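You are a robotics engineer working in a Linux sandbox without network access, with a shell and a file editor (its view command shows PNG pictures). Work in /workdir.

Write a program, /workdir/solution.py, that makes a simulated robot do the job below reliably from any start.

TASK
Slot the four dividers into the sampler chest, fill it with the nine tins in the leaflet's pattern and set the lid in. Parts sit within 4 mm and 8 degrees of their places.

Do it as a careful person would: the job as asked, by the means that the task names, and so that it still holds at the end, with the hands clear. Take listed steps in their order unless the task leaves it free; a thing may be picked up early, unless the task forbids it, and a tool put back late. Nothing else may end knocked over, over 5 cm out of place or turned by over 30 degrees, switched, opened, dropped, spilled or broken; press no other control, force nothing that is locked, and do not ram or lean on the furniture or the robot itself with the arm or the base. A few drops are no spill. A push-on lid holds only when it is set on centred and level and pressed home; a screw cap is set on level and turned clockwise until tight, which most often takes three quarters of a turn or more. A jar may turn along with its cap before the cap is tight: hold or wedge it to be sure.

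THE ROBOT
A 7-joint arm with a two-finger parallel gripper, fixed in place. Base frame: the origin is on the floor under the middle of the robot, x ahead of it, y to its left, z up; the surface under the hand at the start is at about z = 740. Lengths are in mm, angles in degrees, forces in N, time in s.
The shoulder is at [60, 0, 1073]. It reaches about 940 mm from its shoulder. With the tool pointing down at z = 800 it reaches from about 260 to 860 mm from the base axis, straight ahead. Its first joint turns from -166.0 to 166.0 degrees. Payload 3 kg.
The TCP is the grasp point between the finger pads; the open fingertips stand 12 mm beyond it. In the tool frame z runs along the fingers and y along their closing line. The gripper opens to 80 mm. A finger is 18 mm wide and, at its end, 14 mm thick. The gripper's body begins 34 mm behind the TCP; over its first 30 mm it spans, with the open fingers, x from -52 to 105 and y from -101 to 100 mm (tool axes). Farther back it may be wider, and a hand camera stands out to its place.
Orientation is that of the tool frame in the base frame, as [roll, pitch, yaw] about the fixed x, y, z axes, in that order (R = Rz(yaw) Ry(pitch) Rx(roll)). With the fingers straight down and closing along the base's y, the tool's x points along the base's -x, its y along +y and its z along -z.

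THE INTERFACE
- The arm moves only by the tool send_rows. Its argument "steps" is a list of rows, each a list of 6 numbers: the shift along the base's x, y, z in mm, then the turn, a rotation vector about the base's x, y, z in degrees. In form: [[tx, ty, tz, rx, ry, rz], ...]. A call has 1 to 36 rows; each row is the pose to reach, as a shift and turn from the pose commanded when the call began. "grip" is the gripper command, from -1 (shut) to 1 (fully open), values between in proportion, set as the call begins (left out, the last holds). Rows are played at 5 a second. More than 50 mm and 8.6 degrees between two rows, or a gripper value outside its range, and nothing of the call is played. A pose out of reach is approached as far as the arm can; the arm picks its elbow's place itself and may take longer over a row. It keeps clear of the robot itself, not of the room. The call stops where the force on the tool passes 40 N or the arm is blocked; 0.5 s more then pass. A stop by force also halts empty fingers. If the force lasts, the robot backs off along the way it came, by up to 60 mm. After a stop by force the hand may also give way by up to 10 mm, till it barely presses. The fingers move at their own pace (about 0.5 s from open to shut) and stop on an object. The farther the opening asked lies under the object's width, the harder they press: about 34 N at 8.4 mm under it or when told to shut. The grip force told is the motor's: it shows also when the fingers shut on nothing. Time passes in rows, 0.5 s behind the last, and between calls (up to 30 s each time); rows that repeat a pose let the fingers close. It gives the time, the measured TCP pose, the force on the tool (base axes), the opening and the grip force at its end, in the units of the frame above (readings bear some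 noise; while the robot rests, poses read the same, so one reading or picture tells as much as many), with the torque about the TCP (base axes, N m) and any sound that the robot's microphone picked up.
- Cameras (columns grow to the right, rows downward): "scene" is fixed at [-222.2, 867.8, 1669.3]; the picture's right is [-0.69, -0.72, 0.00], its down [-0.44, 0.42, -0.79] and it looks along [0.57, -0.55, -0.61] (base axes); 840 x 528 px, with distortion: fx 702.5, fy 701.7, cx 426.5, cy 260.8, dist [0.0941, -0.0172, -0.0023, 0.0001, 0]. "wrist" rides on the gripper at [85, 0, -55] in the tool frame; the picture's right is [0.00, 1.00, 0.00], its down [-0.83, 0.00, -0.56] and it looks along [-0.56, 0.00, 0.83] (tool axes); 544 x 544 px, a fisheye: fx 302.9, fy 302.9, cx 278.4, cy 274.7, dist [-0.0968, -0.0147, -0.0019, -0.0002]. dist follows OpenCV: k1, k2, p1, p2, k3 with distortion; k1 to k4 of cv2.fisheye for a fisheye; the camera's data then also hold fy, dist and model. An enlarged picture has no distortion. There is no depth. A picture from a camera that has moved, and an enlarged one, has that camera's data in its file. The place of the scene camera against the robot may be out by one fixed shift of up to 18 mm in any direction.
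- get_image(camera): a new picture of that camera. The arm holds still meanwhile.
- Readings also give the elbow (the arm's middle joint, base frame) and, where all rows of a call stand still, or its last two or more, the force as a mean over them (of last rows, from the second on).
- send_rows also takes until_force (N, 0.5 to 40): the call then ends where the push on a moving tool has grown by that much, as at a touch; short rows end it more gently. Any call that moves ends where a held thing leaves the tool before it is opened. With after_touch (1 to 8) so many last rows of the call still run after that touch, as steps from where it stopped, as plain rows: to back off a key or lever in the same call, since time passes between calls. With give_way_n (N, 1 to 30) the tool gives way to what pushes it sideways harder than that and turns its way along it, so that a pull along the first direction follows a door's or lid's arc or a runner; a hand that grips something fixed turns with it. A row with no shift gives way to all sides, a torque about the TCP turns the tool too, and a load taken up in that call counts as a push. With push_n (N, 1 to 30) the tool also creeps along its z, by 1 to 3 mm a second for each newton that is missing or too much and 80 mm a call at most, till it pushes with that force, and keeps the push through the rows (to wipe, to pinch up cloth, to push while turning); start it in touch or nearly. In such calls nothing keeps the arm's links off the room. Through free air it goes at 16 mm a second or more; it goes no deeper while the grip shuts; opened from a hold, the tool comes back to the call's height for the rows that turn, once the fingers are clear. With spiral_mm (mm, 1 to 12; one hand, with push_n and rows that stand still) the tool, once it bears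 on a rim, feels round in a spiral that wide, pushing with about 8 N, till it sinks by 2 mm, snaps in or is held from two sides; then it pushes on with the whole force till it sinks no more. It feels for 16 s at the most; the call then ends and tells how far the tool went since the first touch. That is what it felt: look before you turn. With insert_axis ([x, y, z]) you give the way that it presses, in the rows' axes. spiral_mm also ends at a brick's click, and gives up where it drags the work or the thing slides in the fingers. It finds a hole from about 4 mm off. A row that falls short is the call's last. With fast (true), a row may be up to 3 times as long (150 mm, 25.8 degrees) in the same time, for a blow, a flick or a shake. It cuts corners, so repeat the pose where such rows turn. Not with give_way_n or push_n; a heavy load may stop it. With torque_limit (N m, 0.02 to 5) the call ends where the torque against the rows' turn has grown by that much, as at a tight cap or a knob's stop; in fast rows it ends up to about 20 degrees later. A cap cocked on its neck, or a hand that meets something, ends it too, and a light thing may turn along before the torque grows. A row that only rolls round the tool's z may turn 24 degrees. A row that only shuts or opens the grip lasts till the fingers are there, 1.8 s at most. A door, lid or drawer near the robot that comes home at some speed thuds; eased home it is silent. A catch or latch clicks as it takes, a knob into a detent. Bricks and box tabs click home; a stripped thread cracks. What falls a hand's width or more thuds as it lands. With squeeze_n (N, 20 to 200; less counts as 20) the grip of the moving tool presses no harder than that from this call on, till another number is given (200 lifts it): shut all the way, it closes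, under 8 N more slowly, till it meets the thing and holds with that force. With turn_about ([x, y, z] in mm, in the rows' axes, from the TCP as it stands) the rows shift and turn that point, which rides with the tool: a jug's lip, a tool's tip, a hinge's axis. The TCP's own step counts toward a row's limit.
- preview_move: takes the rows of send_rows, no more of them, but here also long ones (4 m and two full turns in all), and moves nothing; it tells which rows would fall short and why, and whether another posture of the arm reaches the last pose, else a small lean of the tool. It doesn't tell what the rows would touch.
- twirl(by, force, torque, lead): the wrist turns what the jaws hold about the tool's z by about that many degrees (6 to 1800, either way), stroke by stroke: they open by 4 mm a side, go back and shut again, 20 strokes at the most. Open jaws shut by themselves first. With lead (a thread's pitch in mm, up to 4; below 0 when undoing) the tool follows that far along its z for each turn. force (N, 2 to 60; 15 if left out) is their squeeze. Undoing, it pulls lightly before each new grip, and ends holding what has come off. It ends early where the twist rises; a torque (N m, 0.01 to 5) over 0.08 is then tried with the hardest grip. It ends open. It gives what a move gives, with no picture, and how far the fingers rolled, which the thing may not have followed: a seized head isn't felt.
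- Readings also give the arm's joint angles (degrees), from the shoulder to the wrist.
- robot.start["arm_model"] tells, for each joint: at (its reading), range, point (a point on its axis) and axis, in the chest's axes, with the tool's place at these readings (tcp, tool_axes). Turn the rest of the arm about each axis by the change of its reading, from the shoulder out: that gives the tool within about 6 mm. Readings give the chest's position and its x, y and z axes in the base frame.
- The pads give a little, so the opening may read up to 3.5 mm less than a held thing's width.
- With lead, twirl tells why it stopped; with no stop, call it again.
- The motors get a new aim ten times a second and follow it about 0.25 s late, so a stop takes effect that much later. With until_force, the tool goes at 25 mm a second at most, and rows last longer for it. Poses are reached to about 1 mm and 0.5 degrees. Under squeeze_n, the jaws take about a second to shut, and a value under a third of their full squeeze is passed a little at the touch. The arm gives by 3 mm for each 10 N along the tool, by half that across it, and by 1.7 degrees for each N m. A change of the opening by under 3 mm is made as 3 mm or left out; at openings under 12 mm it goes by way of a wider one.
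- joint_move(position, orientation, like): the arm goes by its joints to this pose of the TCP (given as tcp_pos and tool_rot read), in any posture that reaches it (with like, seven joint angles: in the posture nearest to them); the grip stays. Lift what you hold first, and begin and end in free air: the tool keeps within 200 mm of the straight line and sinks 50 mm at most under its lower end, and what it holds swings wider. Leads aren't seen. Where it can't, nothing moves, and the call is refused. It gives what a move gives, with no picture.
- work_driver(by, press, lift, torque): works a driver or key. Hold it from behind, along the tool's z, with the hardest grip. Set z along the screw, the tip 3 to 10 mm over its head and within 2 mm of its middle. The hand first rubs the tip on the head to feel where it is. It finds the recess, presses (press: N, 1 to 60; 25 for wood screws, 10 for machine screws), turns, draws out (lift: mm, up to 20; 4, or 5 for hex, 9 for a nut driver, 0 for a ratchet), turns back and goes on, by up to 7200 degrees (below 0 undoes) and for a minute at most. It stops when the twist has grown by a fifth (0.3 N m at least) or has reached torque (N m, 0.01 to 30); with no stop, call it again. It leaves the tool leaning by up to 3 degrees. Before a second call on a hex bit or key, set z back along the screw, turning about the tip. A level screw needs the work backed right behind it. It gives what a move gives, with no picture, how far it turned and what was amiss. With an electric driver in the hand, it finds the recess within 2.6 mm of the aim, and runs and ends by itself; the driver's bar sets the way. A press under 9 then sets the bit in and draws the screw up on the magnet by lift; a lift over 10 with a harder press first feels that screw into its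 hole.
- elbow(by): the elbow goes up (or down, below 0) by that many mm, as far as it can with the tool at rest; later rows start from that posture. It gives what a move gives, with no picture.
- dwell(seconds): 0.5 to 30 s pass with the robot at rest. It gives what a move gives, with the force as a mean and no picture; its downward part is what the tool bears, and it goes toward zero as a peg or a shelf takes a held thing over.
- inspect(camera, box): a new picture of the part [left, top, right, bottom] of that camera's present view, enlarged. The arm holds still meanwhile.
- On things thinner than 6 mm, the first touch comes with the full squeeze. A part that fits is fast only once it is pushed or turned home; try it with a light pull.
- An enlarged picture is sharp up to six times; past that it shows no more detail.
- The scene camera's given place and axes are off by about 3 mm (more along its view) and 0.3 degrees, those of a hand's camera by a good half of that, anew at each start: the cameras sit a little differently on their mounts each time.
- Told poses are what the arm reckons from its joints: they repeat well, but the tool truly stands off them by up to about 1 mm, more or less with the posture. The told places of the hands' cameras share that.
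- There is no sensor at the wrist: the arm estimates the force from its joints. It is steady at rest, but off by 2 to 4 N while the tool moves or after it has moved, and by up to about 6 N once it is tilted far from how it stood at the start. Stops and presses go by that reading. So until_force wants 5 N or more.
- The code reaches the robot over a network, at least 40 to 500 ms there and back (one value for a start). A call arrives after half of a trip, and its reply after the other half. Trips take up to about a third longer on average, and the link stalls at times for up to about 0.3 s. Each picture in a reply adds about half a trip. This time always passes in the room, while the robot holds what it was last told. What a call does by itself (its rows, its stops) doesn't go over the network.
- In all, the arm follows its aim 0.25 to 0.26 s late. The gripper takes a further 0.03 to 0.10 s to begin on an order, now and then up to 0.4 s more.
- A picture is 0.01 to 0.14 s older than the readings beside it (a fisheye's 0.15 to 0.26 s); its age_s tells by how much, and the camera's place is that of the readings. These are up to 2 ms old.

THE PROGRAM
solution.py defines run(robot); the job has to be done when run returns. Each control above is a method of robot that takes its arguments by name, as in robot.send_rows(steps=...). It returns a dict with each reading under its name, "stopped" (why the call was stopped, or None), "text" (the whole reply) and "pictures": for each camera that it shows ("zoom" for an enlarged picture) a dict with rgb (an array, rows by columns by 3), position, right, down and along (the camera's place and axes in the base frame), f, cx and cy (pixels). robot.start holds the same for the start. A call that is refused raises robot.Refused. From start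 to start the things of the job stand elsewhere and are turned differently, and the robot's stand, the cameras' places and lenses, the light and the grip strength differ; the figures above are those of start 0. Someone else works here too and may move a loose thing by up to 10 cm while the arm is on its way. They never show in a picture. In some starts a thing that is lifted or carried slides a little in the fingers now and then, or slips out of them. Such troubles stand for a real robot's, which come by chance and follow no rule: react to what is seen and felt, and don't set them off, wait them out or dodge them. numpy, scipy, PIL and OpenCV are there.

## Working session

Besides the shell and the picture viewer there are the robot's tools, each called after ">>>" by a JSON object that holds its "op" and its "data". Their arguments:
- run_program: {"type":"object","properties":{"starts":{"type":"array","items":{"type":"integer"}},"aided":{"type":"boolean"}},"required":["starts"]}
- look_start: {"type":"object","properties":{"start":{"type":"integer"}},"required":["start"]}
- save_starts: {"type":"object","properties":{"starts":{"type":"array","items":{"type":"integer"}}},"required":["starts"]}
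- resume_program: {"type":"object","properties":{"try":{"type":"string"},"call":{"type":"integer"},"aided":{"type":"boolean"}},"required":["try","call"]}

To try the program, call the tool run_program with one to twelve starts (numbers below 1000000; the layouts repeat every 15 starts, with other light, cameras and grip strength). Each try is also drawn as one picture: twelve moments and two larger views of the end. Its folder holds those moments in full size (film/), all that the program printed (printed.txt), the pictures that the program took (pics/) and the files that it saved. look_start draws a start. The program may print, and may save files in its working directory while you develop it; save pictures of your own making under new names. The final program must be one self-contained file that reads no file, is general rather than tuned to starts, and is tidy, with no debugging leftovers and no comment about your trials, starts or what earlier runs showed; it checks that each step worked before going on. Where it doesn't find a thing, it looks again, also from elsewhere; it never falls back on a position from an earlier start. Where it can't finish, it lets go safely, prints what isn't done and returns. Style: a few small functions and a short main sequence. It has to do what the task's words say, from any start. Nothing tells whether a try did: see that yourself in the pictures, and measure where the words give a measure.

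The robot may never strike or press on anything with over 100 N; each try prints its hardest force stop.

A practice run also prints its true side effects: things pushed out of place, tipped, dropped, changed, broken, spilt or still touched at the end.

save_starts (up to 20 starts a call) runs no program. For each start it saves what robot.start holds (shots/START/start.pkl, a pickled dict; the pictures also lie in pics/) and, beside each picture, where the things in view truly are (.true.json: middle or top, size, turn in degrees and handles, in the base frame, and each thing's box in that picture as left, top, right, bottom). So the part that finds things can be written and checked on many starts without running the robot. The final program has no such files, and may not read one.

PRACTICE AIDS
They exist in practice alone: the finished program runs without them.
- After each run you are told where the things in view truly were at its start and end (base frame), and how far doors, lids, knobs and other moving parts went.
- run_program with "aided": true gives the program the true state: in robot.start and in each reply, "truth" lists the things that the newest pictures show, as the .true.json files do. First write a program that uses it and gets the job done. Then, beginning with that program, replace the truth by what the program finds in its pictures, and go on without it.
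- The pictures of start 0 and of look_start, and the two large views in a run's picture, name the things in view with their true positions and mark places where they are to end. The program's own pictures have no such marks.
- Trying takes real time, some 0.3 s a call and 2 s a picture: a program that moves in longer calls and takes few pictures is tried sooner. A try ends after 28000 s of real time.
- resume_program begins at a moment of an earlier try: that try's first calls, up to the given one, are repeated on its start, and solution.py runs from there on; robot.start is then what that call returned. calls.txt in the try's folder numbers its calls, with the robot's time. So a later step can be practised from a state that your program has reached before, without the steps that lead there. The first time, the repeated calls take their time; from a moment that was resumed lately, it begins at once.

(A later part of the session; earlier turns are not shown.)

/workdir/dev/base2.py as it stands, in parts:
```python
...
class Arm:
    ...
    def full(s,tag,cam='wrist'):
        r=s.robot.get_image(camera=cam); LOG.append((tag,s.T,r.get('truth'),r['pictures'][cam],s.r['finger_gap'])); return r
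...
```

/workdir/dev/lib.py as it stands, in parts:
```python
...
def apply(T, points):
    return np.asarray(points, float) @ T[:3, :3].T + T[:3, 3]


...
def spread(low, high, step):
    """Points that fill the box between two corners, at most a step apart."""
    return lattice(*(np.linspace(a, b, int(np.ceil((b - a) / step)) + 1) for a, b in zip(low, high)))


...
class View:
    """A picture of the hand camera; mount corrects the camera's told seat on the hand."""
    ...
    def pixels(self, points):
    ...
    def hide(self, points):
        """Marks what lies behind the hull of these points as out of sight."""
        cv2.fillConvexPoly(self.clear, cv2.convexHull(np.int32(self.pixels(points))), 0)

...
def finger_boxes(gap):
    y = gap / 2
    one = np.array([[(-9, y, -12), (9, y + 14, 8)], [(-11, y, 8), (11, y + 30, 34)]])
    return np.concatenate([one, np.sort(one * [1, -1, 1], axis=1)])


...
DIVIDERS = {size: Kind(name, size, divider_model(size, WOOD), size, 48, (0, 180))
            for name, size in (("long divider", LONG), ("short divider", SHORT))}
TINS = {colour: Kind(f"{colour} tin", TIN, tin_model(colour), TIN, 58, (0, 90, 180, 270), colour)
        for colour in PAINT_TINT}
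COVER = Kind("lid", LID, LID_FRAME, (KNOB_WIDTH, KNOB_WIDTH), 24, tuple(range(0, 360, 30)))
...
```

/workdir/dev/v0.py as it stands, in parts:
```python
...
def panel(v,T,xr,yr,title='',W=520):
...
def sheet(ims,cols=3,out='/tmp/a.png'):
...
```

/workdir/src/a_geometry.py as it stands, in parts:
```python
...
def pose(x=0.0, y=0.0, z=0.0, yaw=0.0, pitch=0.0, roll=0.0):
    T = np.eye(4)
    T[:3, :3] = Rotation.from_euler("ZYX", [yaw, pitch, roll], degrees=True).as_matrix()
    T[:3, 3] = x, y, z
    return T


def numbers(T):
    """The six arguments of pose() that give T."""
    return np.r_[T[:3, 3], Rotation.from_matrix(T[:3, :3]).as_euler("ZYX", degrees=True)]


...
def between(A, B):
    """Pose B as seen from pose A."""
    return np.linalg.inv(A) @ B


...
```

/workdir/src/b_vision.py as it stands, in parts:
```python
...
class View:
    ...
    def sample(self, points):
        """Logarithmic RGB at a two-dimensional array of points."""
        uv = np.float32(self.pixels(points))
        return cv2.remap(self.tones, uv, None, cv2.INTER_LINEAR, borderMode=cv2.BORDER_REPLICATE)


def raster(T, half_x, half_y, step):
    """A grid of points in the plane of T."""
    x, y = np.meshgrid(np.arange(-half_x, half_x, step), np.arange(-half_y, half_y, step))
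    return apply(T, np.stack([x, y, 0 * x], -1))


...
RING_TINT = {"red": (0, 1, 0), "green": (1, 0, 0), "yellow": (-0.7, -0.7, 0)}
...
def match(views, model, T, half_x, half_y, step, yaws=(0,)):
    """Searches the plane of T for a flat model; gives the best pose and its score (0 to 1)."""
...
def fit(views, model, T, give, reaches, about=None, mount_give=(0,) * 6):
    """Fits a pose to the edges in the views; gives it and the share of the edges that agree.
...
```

```bash
cd /workdir; cut -c1-190 runs/006_start30/trace.txt | grep -v '^  #' | tail -75 | head -60; echo; tail -60 runs/006_start30/trace.txt | head -30 | cut -c1-200; echo ----; tail -42 runs/006_start37/trace.txt | cut -c1-200
```

```text
    fit = [612.83 202.34 831.7  -81.94   0.1    0.1 ] 0.68
    hold [  -0.32   -0.42   47.7  -179.86    0.3    -0.1 ]
press_home long divider [612.8  202.12 745.   -82.     0.     0.  ]
    press_home = True
install long divider [  0.   -23.25   5.     0.     0.     0.  ]
pick_up long divider[578.2  428.27 748.   -91.27   0.     0.  ] [  0.   0.  48. 180.   0.   0.]
    match = [578.22 429.27 748.   -91.27   0.     0.  ] 0.79
    fit = [578.12 429.43 748.   -91.34   0.     0.  ] 0.81
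    locate = [578.12 429.43 748.   -91.34   0.     0.  ]
    pick_up = True
lower_into [  0.   -23.25   5.    -0.     0.     0.  ]
track_chest [566.65 195.59 793.    98.14  -0.2    0.1 ]
    fit = [589.63 199.33 740.   -81.86   0.     0.  ] 0.92
check_hold
    fit = [566.92 194.88 831.49 -82.2    0.1   -0.  ] 0.77
    hold [  -0.99   -0.6    48.   -179.9    -0.2     0.1 ]
press_home long divider [566.69 195.84 745.   -81.93   0.     0.  ]
    press_home = True
install short divider [-28.25   0.     5.    90.     0.     0.  ]
pick_up short divider[458.23 430.93 748.   -91.27   0.     0.  ] [  0.   0.  48. 180.   0.   0.]
    match = [457.76 432.44 748.   -91.27   0.     0.  ] 0.81
    fit = [457.83 432.63 748.   -91.38   0.     0.  ] 0.96
    locate = [457.83 432.63 748.   -91.38   0.     0.  ]
    pick_up = True
lower_into [-28.25   0.     5.   -90.     0.     0.  ]
track_chest [585.19 226.51 793.     8.25  -0.4    0.1 ]
    fit = [589.07 200.55 740.   -81.79   0.     0.  ] 0.96
check_hold
    fit = [ 585.45  228.23  831.7  -171.8     0.      0.  ] 0.97
    hold [   1.01   -0.32   48.   -179.9    -0.4     0.1 ]
press_home short divider [ 585.04  228.51  745.   -171.79    0.      0.  ]
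    press_home = True
install short divider [28.25  0.    5.   90.    0.    0.  ]
pick_up short divider[498.22 430.04 748.   -91.27   0.     0.  ] [  0.   0.  48. 180.   0.   0.]
    match = [498.25 431.54 748.   -91.27   0.     0.  ] 0.78
    fit = [498.05 431.44 748.   -91.3    0.     0.  ] 0.97
    locate = [498.05 431.44 748.   -91.3    0.     0.  ]
    pick_up = True
lower_into [ 28.25   0.     5.   -90.     0.     0.  ]
track_chest [592.77 172.48 792.9    8.11   0.     0.2 ]
    fit = [589.22 200.67 740.   -81.75   0.     0.  ] 0.90
check_hold
    fit = [ 593.44  172.55  831.9  -171.58    0.1     0.1 ] 0.97
    hold [  0.68   0.22  47.9  179.98  -0.     0.2 ]
press_home short divider [ 593.19  172.65  745.   -171.77    0.      0.  ]
    press_home = True
install yellow tin [-56.5  46.5   5.    0.    0.    0. ]
pick_up yellow tin[ 749.96 -123.28  740.     30.      0.      0.  ] [  0.   0.  58. -90.   0.   0.]
    match = [ 749.4  -122.62  740.     32.      0.      0.  ] 0.74
    fit = [ 749.2  -122.26  740.     31.62    0.      0.  ] 0.64
    locate = [ 749.2  -122.26  740.     31.62    0.      0.  ]
    pick_up = True
lower_into [-56.5  46.5   5.  180.    0.    0. ]
track_chest [626.91 262.7  803.     8.11   0.2    0.1 ]
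    fit = [589.09 200.19 740.   -81.71   0.     0.  ] 0.91
check_hold
    fit = [630.34 263.45 830.01  97.02   0.1    0.19] 0.59
    hold [  0.26   4.42  60.08 -88.82  -0.09   0.1 ]
track_chest [622.6  262.62 805.08   9.44  -0.09   0.1 ]
    fit = [589.15 200.37 740.   -81.61   0.     0.  ] 0.95

    match = [ 749.4  -122.62  740.     32.      0.      0.  ] 0.74
    fit = [ 749.2  -122.26  740.     31.62    0.      0.  ] 0.64
    locate = [ 749.2  -122.26  740.     31.62    0.      0.  ]
  #87 t171.5 1rows {} -> [748.9, -122.3, 832.3] [179.9, -0.2, 121.5] F [0.1, 0.7, -0.3] gap 72.0  
  #88 t173.8 7rows {'until_force': 10} -> [748.6, -122.4, 798.1] [179.9, -0.2, 121.5] F [0.6, -0.5, 0.6] gap 72.0  
  #89 t175.6 1rows {'grip': -1.0} -> [748.7, -122.3, 798.0] [179.9, -0.2, 121.5] F [0.7, -0.4, 0.5] gap 49.3  
  #90 t177.8 7rows {} -> [748.5, -122.5, 889.9] [179.9, -0.2, 121.5] F [1.1, 0.1, -2.2] gap 49.3  
    pick_up = True
lower_into [-56.5  46.5   5.  180.    0.    0. ]
track_chest [626.91 262.7  803.     8.11   0.2    0.1 ]
  #91 t181.3 13rows {} -> [588.8, 200.3, 900.3] [179.7, -0.2, -172.1] F [0.2, 0.3, 0.3] gap 49.3  
  #92 get_image 
    fit = [589.09 200.19 740.   -81.71   0.     0.  ] 0.91
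  #93 t183.5 4rows {} -> [626.1, 263.3, 890.1] [-180.0, -0.1, -171.8] F [0.1, -1.8, -1.5] gap 49.3  
check_hold
  #94 inspect [168, 320, 387, 426]
    fit = [630.34 263.45 830.01  97.02   0.1    0.19] 0.59
    hold [  0.26   4.42  60.08 -88.82  -0.09   0.1 ]
  #95 t185.1 1rows {} -> [622.3, 262.4, 882.0] [180.0, -0.1, -170.8] F [1.1, -1.9, 0.6] gap 49.3  
  #96 t188.6 19rows {'until_force': 10} -> [623.2, 263.1, 854.9] [179.8, -0.4, -170.8] F [-0.5, 1.1, -0.9] gap 49.3 stopped in row 13: the force on the tool changed by as much as was asked; the comman
  #97 t190.1 3rows {} -> [622.3, 262.3, 892.3] [-179.9, 0.2, -170.8] F [0.9, -1.1, -1.8] gap 49.3  
track_chest [622.6  262.62 805.08   9.44  -0.09   0.1 ]
  #98 t191.7 4rows {} -> [588.6, 199.9, 899.9] [180.0, 0.5, -170.2] F [1.5, 0.4, -1.0] gap 49.3  
  #99 get_image 
    fit = [589.15 200.37 740.   -81.61   0.     0.  ] 0.95
  #100 t194.1 4rows {} -> [621.6, 262.3, 892.0] [180.0, 0.4, -170.2] F [-1.2, -0.8, -1.4] gap 49.3  
check_hold
  #101 inspect [172, 324, 381, 426]
    fit = [624.64 262.85 832.59  98.68   0.09  -0.63] 0.53
    hold [ -0.17   2.43  59.45 -88.89   0.23   0.1 ]
----
    fit = [417.95 393.7  831.21 138.06  -0.96  -0.01] 0.70
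    hold [-1.11 -0.   58.52 -0.36  0.36 -0.1 ]
  #247 t404.1 1rows {} -> [420.5, 392.6, 880.9] [-179.8, -0.5, -42.3] F [0.5, 0.3, 0.6] gap 39.2  
  #248 t408.6 19rows {'until_force': 10} -> [420.6, 392.5, 826.7] [-179.8, -0.5, -42.3] F [-1.0, 0.5, -0.8] gap 39.2  
  #249 t409.6 1rows {'grip': 0.2550000000000001} -> [420.6, 392.5, 826.8] [-179.8, -0.5, -42.3] F [-1.0, 0.5, -0.3] gap 50.0  
  #250 t410.7 2rows {} -> [420.0, 392.1, 843.8] [-179.9, -0.5, -42.3] F [-0.1, 0.7, -1.1] gap 50.0  
press_home yellow tin [419.56 392.79 745.   138.06   0.     0.  ]
  #251 t412.1 1rows {'grip': -1} -> [419.2, 392.6, 843.7] [-179.9, -0.5, -42.3] F [0.6, 0.9, 0.0] gap 0.0  
  #252 t415.2 12rows {'until_force': 10} -> [420.3, 392.6, 815.1] [-179.9, -0.5, -42.3] F [-0.2, 0.8, 0.6] gap 0.0 stopped in row 12: the force on the tool changed by as much as was asked; the command
  #253 t416.3 2rows {} -> [419.6, 392.6, 843.8] [-179.9, -0.5, -42.3] F [-0.4, 0.2, -0.8] gap 0.0  
    press_home = True
install lid [ 0.  0. 66.  0.  0.  0.]
pick_up lid[367.34 724.29 740.   133.63   0.     0.  ] [  0.   0.  24. -60. -12.   0.]
  #254 t419.6 12rows {'grip': 0.17500000000000004} -> [366.9, 724.4, 845.5] [179.8, 12.1, -106.3] F [-0.4, -0.3, -1.1] gap 46.8  
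  #255 get_image 
    match = [366.11 725.74 740.   133.63   0.     0.  ] 0.81
    fit = [366.13 725.91 740.   133.85   0.     0.  ] 0.50
    locate = [366.13 725.91 740.   133.85   0.     0.  ]
  #256 t420.9 1rows {} -> [365.7, 726.1, 834.5] [179.9, 12.2, -106.3] F [-1.3, 0.7, 0.7] gap 46.8  
  #257 t424.3 14rows {'until_force': 10} -> [366.3, 726.7, 764.4] [179.8, 12.1, -106.3] F [-1.1, -0.1, 0.4] gap 46.8  
  #258 t425.9 1rows {'grip': -1.0} -> [366.2, 726.6, 764.3] [179.9, 12.2, -106.3] F [-0.8, 0.3, 0.1] gap 24.5  
  #259 t428.7 7rows {} -> [366.0, 726.1, 856.2] [179.8, 12.1, -106.3] F [1.0, 0.5, -1.8] gap 24.5  
    pick_up = True
lower_into [ -0.   0.  66. 180.   0.   0.]
track_chest [408.63 465.84 830.3   77.91 -12.2    0.1 ]
  #260 t431.9 9rows {} -> [408.7, 465.6, 899.6] [179.8, 12.4, -102.3] F [-0.7, -0.3, -1.8] gap 24.5  
  #261 get_image 
    fit = [408.39 464.83 740.   -41.58   0.     0.  ] 0.97
  #262 t433.4 3rows {} -> [408.4, 465.7, 855.9] [-179.7, 12.4, -101.7] F [-1.4, 0.5, -1.2] gap 24.5  
check_hold
  #263 get_image 
    fit = [408.74 465.79 832.21 138.38   0.41  -0.23] 0.78
    hold [  0.02   0.2   23.69 -60.18 -12.41   0.18]
  #264 t434.6 1rows {} -> [408.6, 465.0, 845.6] [179.8, 12.4, -101.9] F [-0.4, 0.5, -1.5] gap 24.5  
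  #265 t436.4 6rows {'until_force': 10} -> [408.5, 465.6, 828.9] [179.8, 12.4, -101.9] F [-1.6, 1.3, 2.2] gap 24.5  
  #266 t438.1 1rows {'grip': -0.11250000000000004} -> [408.7, 465.4, 828.9] [179.9, 12.4, -101.9] F [-1.1, 0.9, 0.5] gap 35.3  
  #267 t439.2 2rows {} -> [408.9, 465.4, 844.8] [179.9, 12.4, -101.9] F [-0.7, 1.2, -1.6] gap 35.3  
press_home lid [408.5  464.99 806.   138.24   0.     0.  ]
  #268 t440.2 2rows {'grip': -1} -> [409.0, 470.5, 873.0] [179.8, 12.4, -101.9] F [0.2, 1.4, -2.1] gap 23.8  
  #269 t442.8 10rows {'until_force': 10} -> [409.7, 470.7, 851.5] [179.8, 12.4, -101.9] F [0.6, 0.9, -0.1] gap 24.1 stopped in row 10: the force on the tool changed by as much as was asked; the comman
    press_home = True
  #270 t444.1 3rows {} -> [409.1, 471.1, 891.4] [179.9, 12.4, -101.9] F [-0.6, 0.2, -2.6] gap 24.1  
```

View /workdir/runs/006_start37/film.png

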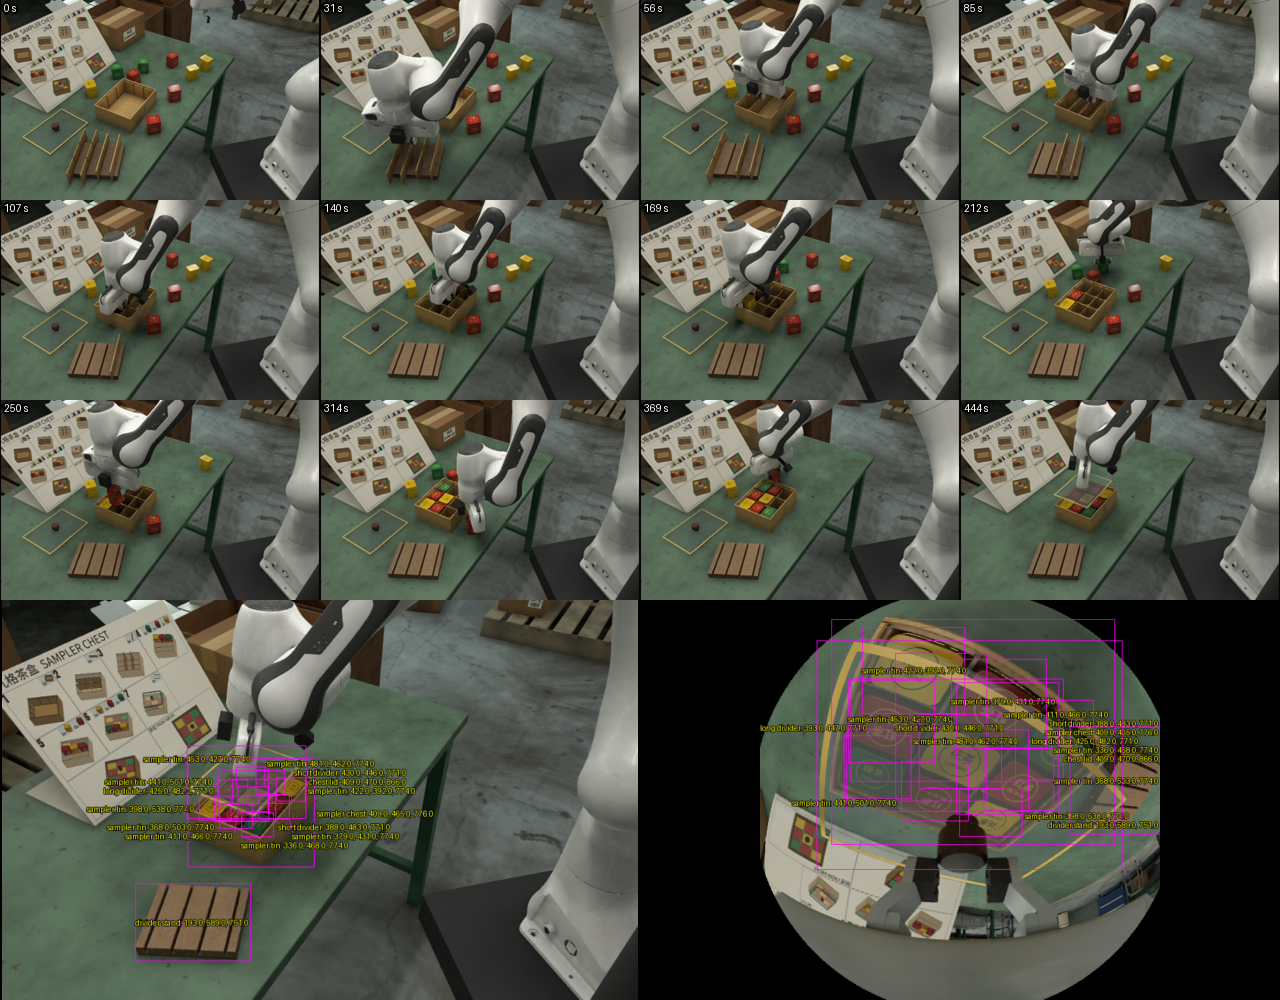

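```bash
cd /workdir/dev; cat > ld.py <<'EOF'
from lib import *
import pickle,glob,time,sys
from v0 import sheet
np.set_printoptions(suppress=True,linewidth=200,precision=2)
class E: pass
def load(run):
    out=[]; truth={}
    for e in pickle.load(open(f'../runs/{run}/log.pkl','rb')):
        if e[0]=='truth': truth[e[1]]=e[2]; continue
        x=E(); _,x.n,x.pic,x.hand,x.mount,x.gap,x.hold,x.load=e; x.run=run
        x.pic['rgb']=cv2.imdecode(x.pic['rgb'],1); x.truth=truth.get(x.n); out.append(x)
    return out
def view(x,mount=None):
    v=View(x.pic,x.hand,x.mount if mount is None else mount)
    for box in finger_boxes(x.gap): v.hide(apply(x.hand,spread(*box,50)))
    return v
def draw(v,model,T,col=(255,0,255),title='',scale=1):
    im=np.ascontiguousarray(np.clip(v.lens['rgb']*(230/np.percentile(v.lens['rgb'],99.5)),0,255).astype(np.uint8))
    im[v.clear==0]//=2
    if scale!=1: im=cv2.resize(im,None,fx=scale,fy=scale)
    if model is not None:
        for u,w in (v.pixels(apply(T,model[:,0]))+.5)*scale-.5: cv2.circle(im,(int(u*4),int(w*4)),3,col,-1,shift=2)
    cv2.putText(im,title,(5,15),0,.5,(255,255,255)); return im
KINDS={k.name:k for k in [*DIVIDERS.values(),*TINS.values(),COVER]}
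EOF
cat > t12.py <<'EOF'
from ld import *
ims=[]
for run in ('006_start30','006_start37'):
    for x in load(run):
        if x.load and 'tin' in x.load and x.pic.get('model')!='fisheye' and len(ims)<12:
            if run[-2:]=='30' and x.n>100: continue
            ims.append(cv2.resize(draw(view(x),KINDS[x.load].model,x.hand@np.linalg.inv(x.hold),title=f'{run} {x.n}'),(400,400),interpolation=cv2.INTER_AREA))
sheet(ims,4)
EOF
python3 t12.py; grep -A3 -E "^check_hold" ../runs/006_start37/trace.txt | grep -E "hold \[|fit" | paste - - | cut -c1-150; grep -c "stopped" ../runs/006_start37/trace.txt;  grep "stopped" ../runs/006_start37/trace.txt | head -3; head -70 ../runs/006_start37/trace.txt | cut -c1-150
```

```text
    fit = [423.55 482.87 832.   -41.43  -0.1    0.3 ] 0.89	    hold [  0.09   0.16  47.8  179.93  -0.1    0.1 ]
    fit = [391.49 447.6  831.7  -41.27   0.2   -0.1 ] 0.79	    hold [  0.15   0.47  47.9  179.97   0.1    0.2 ]
    fit = [ 385.82  485.13  831.9  -131.69   -0.1     0.1 ] 0.97	    hold [   0.34    0.29   47.5  -179.91   -0.     -0.1 ]
    fit = [ 429.23  447.57  832.2  -131.77   -0.1    -0.1 ] 1.00	    hold [   0.38    0.14   48.   -179.93    0.      0.1 ]
    fit = [397.6  538.66 831.12 138.32   0.01   1.26] 0.52	    hold [ -0.08   1.97  58.45 -89.72  -1.16   0.  ]
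    fit = [441.12 501.03 831.   139.14   0.2    0.59] 0.57	    hold [ -0.11   2.97  58.87 -90.74  -0.59  -0.19]
    fit = [482.7  462.89 830.94 137.8   -0.    -0.31] 0.77	    hold [ -0.34   1.26  57.67 -89.4    0.31   0.  ]
    fit = [364.87 503.17 831.6  138.1   -0.52  -0.1 ] 0.71	    hold [-1.82 -0.51 58.82 -0.    0.62 -0.  ]
    fit = [367.09 501.85 832.71 138.72   1.04   0.01] 0.75	    hold [-1.88  0.01 58.46 -0.52 -0.54  0.  ]
    fit = [366.1  502.29 832.16 138.11  -0.13   0.1 ] 0.79	    hold [-1.65 -0.16 58.64 -0.41 -0.47  0.  ]
    fit = [411.07 467.32 830.74 137.33   0.3    0.46] 0.53	    hold [  0.15   3.92  59.53 -89.33  -0.56  -0.01]
    fit = [448.56 428.13 831.28 138.03  -0.59  -0.1 ] 0.81	    hold [-1.31 -0.43 58.14  0.07  0.49  0.1 ]
    fit = [334.37 467.62 832.29 138.43   0.     1.8 ] 0.56	    hold [  0.09   1.52  57.59 -90.44  -1.9   -0.19]
    fit = [376.9  429.25 831.66 138.34  -0.3    1.77] 0.55	    hold [ -0.23   1.77  57.81 -90.34  -1.57  -0.09]
    fit = [417.95 393.7  831.21 138.06  -0.96  -0.01] 0.70	    hold [-1.11 -0.   58.52 -0.36  0.36 -0.1 ]
    fit = [408.74 465.79 832.21 138.38   0.41  -0.23] 0.78	    hold [  0.02   0.2   23.69 -60.18 -12.41   0.18]
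16
  #32 t56.4 14rows {'until_force': 10} -> [423.8, 483.8, 809.1] [-179.9, 0.0, -41.5] F [0.3, 0.2, 2.3] gap 0.0 stopped in row 14: the force on the tool changed by as much as was asked; the commanded pose now lies on the row's line, as far along as the tool got [('stopped in row 14', "the force on the tool changed by as much as was asked; the commanded pose now lies on the row's line, as far along as the tool got")]
  #49 t84.7 14rows {'until_force': 10} -> [392.8, 448.8, 809.1] [179.7, 0.1, -41.8] F [0.1, 0.4, 1.4] gap 0.0 stopped in row 14: the force on the tool changed by as much as was asked; the commanded pose now lies on the row's line, as far along as the tool got [('stopped in row 14', "the force on the tool changed by as much as was asked; the commanded pose now lies on the row's line, as far along as the tool got")]
  #66 t115.4 14rows {'until_force': 10} -> [385.9, 485.3, 809.2] [-179.8, -0.1, -131.6] F [-0.2, 0.3, 3.0] gap 0.0 stopped in row 14: the force on the tool changed by as much as was asked; the commanded pose now lies on the row's line, as far along as the tool got [('stopped in row 14', "the force on the tool changed by as much as was asked; the commanded pose now lies on the row's line, as far along as the tool got")]
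survey
  #1 t2.2 8rows {'grip': 1} -> [572.4, 90.5, 1150.2] [-179.9, -0.1, -154.8] F [-0.7, 1.2, -0.1] gap 79.9  
  #2 get_image 
  #3 t4.7 8rows {'grip': 1} -> [590.8, 320.8, 1150.2] [179.9, -0.2, -148.9] F [0.5, 0.2, -0.3] gap 79.9  
  #4 get_image 
  #5 t7.4 9rows {'grip': 1} -> [372.4, 415.0, 1150.2] [-180.0, 0.2, -126.9] F [0.5, 0.3, -0.5] gap 79.9  
  #6 get_image 
  #7 t9.9 8rows {'grip': 1} -> [223.6, 576.7, 1150.0] [-179.9, 0.1, -120.9] F [0.5, 0.1, 0.1] gap 79.9  
  #8 get_image 
    match = [410.8  464.38 740.   138.08   0.     0.  ] 0.51
    fit = [410.88 463.64 740.   138.49   0.     0.  ] 0.46
    fit = [614.29 617.69 740.   -43.74   0.     0.  ] 0.94
    match = [367.37 723.36 740.   132.08   0.     0.  ] 0.50
    fit = [367.34 724.29 740.   133.63   0.     0.  ] 0.42
    match = [193.47 589.98 740.   -17.92   0.     0.  ] 0.63
    fit = [197.05 588.94 740.   -17.75   0.     0.  ] 0.63
    match = [668.1  217.39 740.   126.     0.     0.  ] 0.40
    match = [432.38 275.24 740.    96.     0.     0.  ] 0.29
    match = [576.94 413.56 740.   120.     0.     0.  ] 0.39
    match = [289.45 389.42 740.    84.     0.     0.  ] 0.28
    match = [653.72 357.55 740.    84.     0.     0.  ] 0.30
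    match = [638.28 478.08 740.    90.     0.     0.  ] 0.27
    match = [607.71  73.23 740.    30.     0.     0.  ] 0.40
    match = [553.08 159.06 740.    96.     0.     0.  ] 0.36
    match = [538.85 595.14 740.    12.     0.     0.  ] 0.37
    pattern ['yellow', 'red', 'green', 'red', 'yellow', 'red', 'green', 'red', 'yellow'] 
      lid[367.34 724.29 740.   133.63   0.     0.  ] 
      long divider[203.14 607.99 748.   -17.75   0.     0.  ] 
      long divider[215.34 646.09 748.   -17.75   0.     0.  ] 
      short divider[190.95 569.9  748.   -17.75   0.     0.  ] 
      short divider[178.75 531.8  748.   -17.75   0.     0.  ] 
      red tin[668.1  217.39 740.   126.     0.     0.  ] 
      red tin[576.94 413.56 740.   120.     0.     0.  ] 
      red tin[432.38 275.24 740.    96.     0.     0.  ] 
      red tin[289.45 389.42 740.    84.     0.     0.  ] 
      green tin[653.72 357.55 740.    84.     0.     0.  ] 
      green tin[638.28 478.08 740.    90.     0.     0.  ] 
      yellow tin[607.71  73.23 740.    30.     0.     0.  ] 
      yellow tin[538.85 595.14 740.    12.     0.     0.  ] 
      yellow tin[553.08 159.06 740.    96.     0.     0.  ]
calibrate
  #9 t17.2 14rows {} -> [411.4, 463.7, 899.7] [-179.8, -0.2, 143.0] F [-2.8, 0.9, 0.8] gap 79.9  
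  #10 get_image 
  #11 t20.7 13rows {} -> [411.2, 463.9, 899.9] [179.8, -0.1, -127.2] F [0.0, -0.6, 0.3] gap 79.9  
  #12 get_image 
  #13 t24.4 14rows {} -> [410.7, 463.4, 900.2] [-179.9, 0.0, -37.1] F [-0.2, 0.8, 0.4] gap 79.9  
  #14 get_image 
  #15 t27.9 13rows {} -> [411.0, 463.8, 899.9] [179.9, -0.2, 52.9] F [-0.7, 1.1, 1.3] gap 79.9  
  #16 get_image 
    match = [407.34 465.55 740.   -41.51   0.     0.  ] 0.42
    fit = [407.9  465.39 740.   -41.53   0.     0.  ] 0.90
    mount [-1.41  1.56  4.73  0.02  0.21 -0.16]
install long divider [ 0.   23.25  5.    0.    0.    0.  ]
pick_up long divider[203.14 607.99 748.   -17.75   0.     0.  ] [  0.   0.  48. 180.   0.   0.]
  #17 t31.3 11rows {'grip': -0.375} -> [202.9, 608.0, 844.0] [179.9, 0.1, -17.8] F [0.4, 0.8, -0.1] gap 25.2  
  #18 get_image 
    match = [200.28 608.91 748.   -17.75   0.     0.  ] 0.79
    fit = [199.97 608.76 748.   -17.65   0.     0.  ] 0.88
    locate = [199.97 608.76 748.   -17.65   0.     0.  ]
  #19 t32.5 1rows {} -> [200.1, 609.0, 832.3] [179.9, 0.1, -17.8] F [-0.8, -0.2, 1.4] gap 25.2  
  #20 t34.7 8rows {'until_force': 10} -> [200.5, 609.2, 795.7] [179.9, 0.1, -17.7] F [-0.4, -0.8, 0.3] gap 25.2  
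  #21 t35.8 1rows {'grip': -1.0} -> [200.3, 609.1, 795.8] [179.9, 0.1, -17.7] F [-0.6, -1.4, 0.4] gap 2.5  
  #22 t37.6 6rows {} -> [199.9, 608.5, 880.0] [179.9, 0.1, -17.8] F [-0.7, -0.4, -1.3] gap 2.5  
    pick_up = True
lower_into [-0.   23.25  5.    0.    0.    0.  ]
track_chest [423.76 482.98 792.8  138.42  -0.1    0.1 ]
  #23 t40.1 9rows {} -> [408.0, 464.8, 900.2] [-179.9, 0.0, -41.6] F [0.3, 0.9, 0.5] gap 2.5  
  #24 get_image 
    fit = [407.78 465.49 740.   -41.46   0.     0.  ] 0.90
  #25 t41.4 2rows {} -> [423.5, 482.8, 879.8] [-179.8, 0.0, -41.5] F [-1.2, -0.6, -0.6] gap 2.5  
```

View /tmp/a.png

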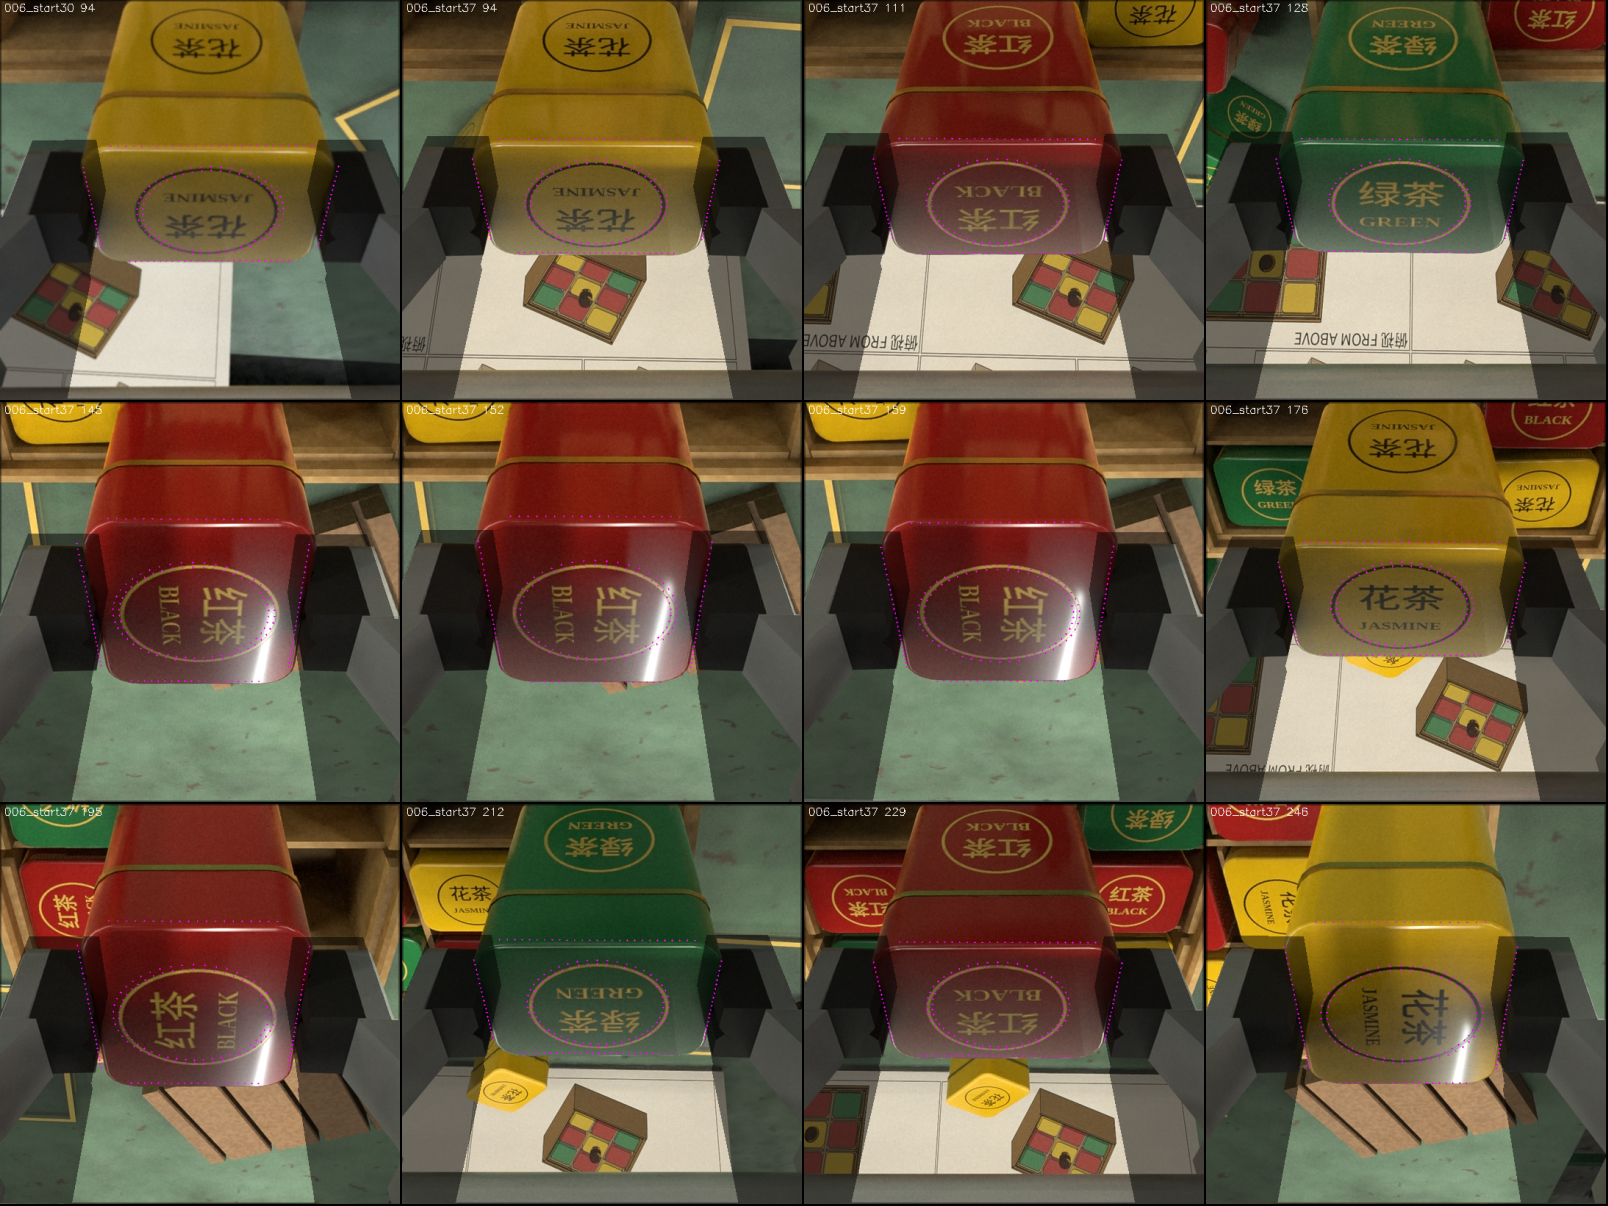

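```bash
cd /workdir/dev; cat > t13.py <<'EOF'
from ld import *
ims=[]
def circ(v,T,colour,r0):
    a=np.radians(np.arange(0,360,5)); c=np.zeros(2); r=r0
    for it in range(3):
        rs=np.arange(r-2,r+2,.05)
        P=np.stack([c[0]+np.outer(np.cos(a),rs),c[1]+np.outer(np.sin(a),rs),np.full((len(a),len(rs)),58.)],-1)
        pr=ndimage.gaussian_filter1d(v.sample(apply(T,P))@np.float32(RING_TINT[colour]),5,1)
        rr=rs[pr.argmax(1)]; pts=c+np.c_[np.cos(a),np.sin(a)]*rr[:,None]
        s=optimize.least_squares(lambda x:np.hypot(*(pts-x[:2]).T)-x[2],[*c,r],loss='cauchy',f_scale=.1).x; c,r=s[:2],s[2]
    return c,r
for run in ('006_start30','006_start37'):
    for x in load(run):
        if not x.load and x.pic.get('model')!='fisheye':
            t=min((t for t in x.truth if 'tin' in t['name']),key=lambda t:np.hypot(*(x.hand[:2,3]-t['centre'][:2])))
            T=pose(*t['centre'][:2],740,t['yaw']); v=view(x)
            im=np.clip(np.exp(v.sample(raster(T@pose(z=58),32,32,.16)))-8,0,255)
            R,G,B=np.median(im[150:250,150:250].reshape(-1,3),0); colour='green' if G>R else 'red' if G<.55*R else 'yellow'
            c,r=circ(v,T,colour,15)
            im=np.ascontiguousarray((im*(230/np.percentile(im,99.5))).clip(0,255).astype(np.uint8)[::-1])
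            cx,cy=200+c[0]/.16,399-(200+c[1]/.16)
            cv2.rectangle(im,(int(cx-25/.16),int(cy-20/.16)),(int(cx+25/.16),int(cy+20/.16)),(0,255,255))
            print(run,x.n,colour,c,round(r,2)); ims.append(im)
sheet(ims[:12],4)
EOF
python3 t13.py
```

```text
006_start30 52 green [0. 0.] 9.0
006_start30 69 green [0. 0.] 9.0
006_start30 86 yellow [-0.1   0.35] 14.69
006_start37 52 green [0. 0.] 9.0
006_start37 69 green [0. 0.] 9.0
006_start37 86 yellow [-1.06  0.55] 14.68
006_start37 103 red [-0.07  0.13] 14.72
006_start37 120 green [ 0.66 -0.51] 14.74
006_start37 137 red [0.41 0.1 ] 14.71
006_start37 168 yellow [-0.03 -0.44] 14.68
006_start37 185 red [-0.53 -0.55] 14.73
006_start37 187 red [-0.13 -0.73] 14.69
006_start37 204 green [-0.12  0.32] 14.73
006_start37 221 red [0.14 0.03] 14.72
006_start37 238 yellow [1.16 0.67] 14.76
```

View /tmp/a.png

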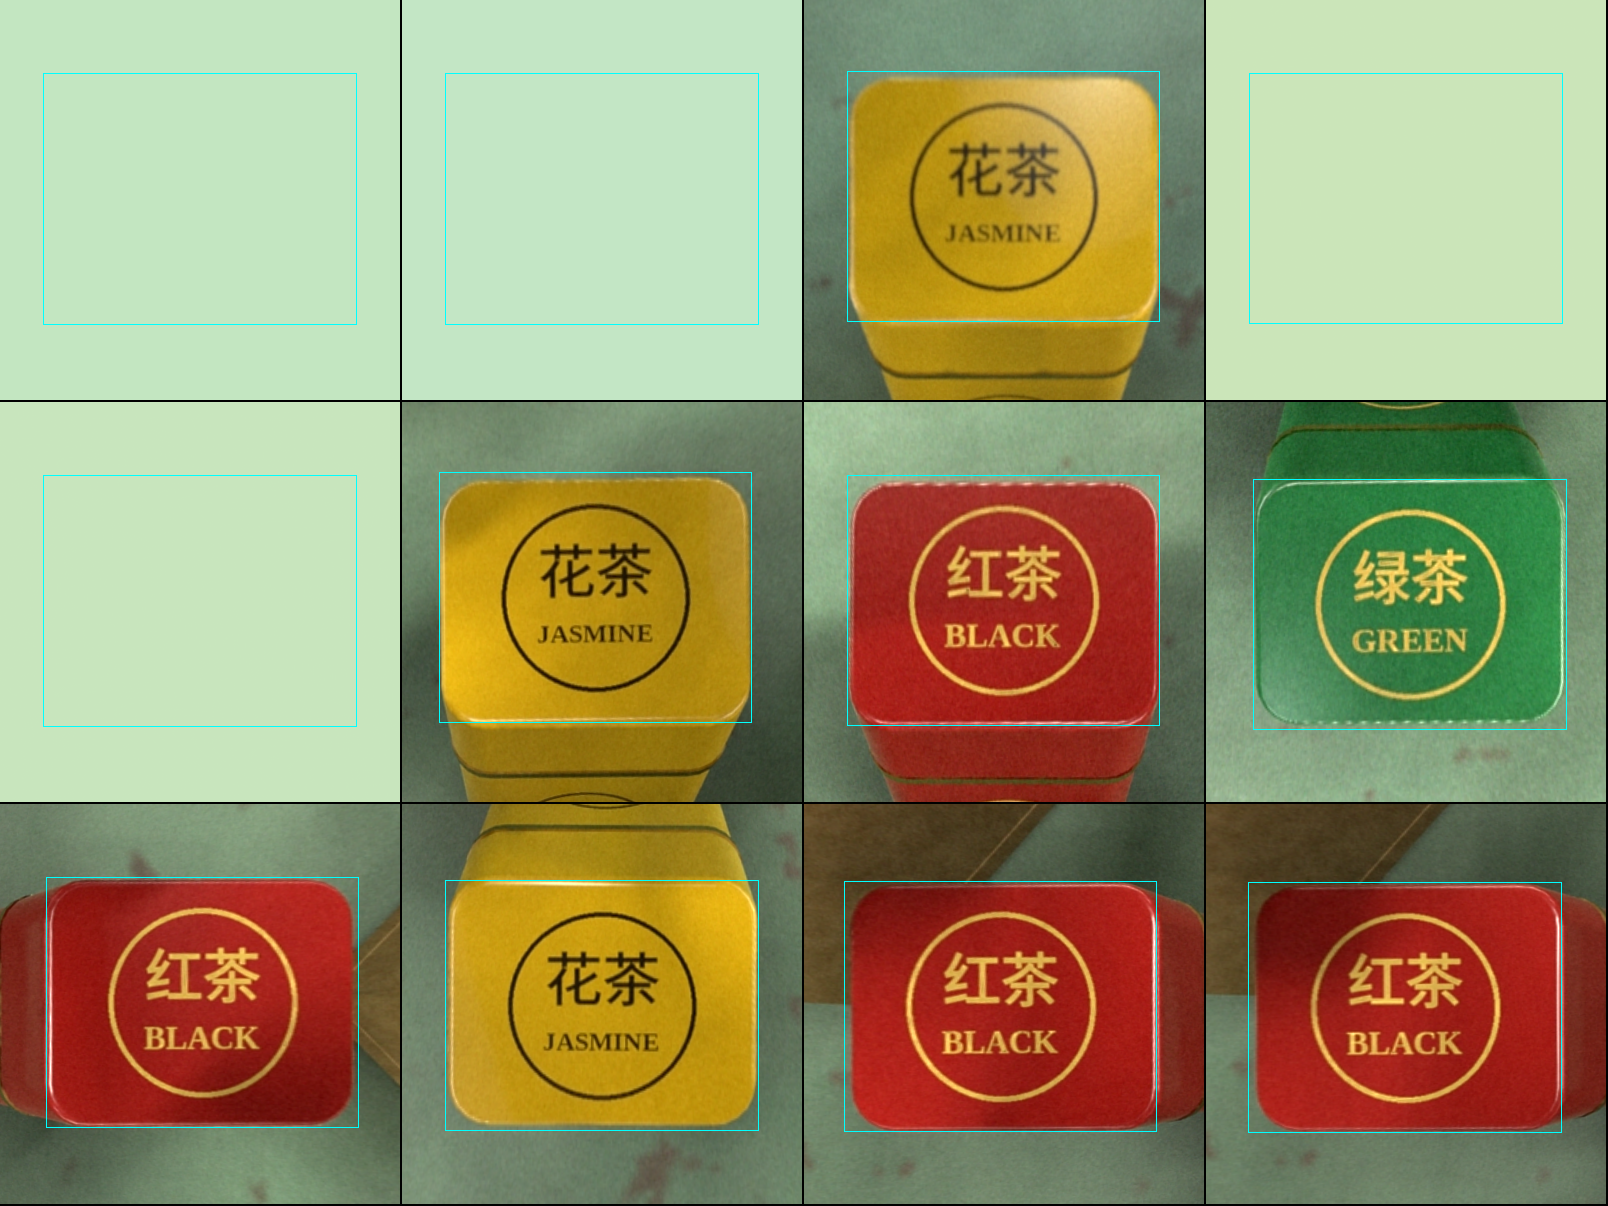

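```bash
cd /workdir/dev; cat > t14.py <<'EOF'
from ld import *
import v0
ims=[]
class W:
    def __init__(s,v): s.v=v
    def ortho(s,T,x,y,res):
        X,Y=np.meshgrid(np.arange(x[0],x[1],res),np.arange(y[0],y[1],res))
        return np.clip(np.exp(s.v.sample(apply(T,np.stack([X,Y,0*X],-1))))-8,0,255)
L=load('006_start37')
for n,c in ((103,'red'),(120,'green'),(137,'red'),(238,'yellow')):
    x=[x for x in L if x.n==n][0]; v=view(x)
    T,s=match([v],TINS[c].model,pose(*x.hand[:2,3],740),10,10,.5,range(0,180,2))
    T,s=fit([v],TINS[c].model[:96],T,(2,2,0,0,0,0),(1,.7))
    rel=numbers(between(T,x.hand))[3]; k=round(rel/90)*90; d=25 if k%180==0 else 20
    S=T@pose(yaw=k)@pose(-d)@pose(yaw=-90,roll=90)
    ims.append(v0.panel(W(v),S,(-32,32),(-4,60),f'{n} {d}',W=520))
for n in (111,145):
    x=[x for x in L if x.n==n][0]; v=view(x)
    ims.append(draw(v,KINDS[x.load].model,x.hand@np.linalg.inv(x.hold),scale=2,col=(0,255,255))[420:940,280:800])
sheet(ims,3)
EOF
python3 t14.py
```

```text
(no output)
```

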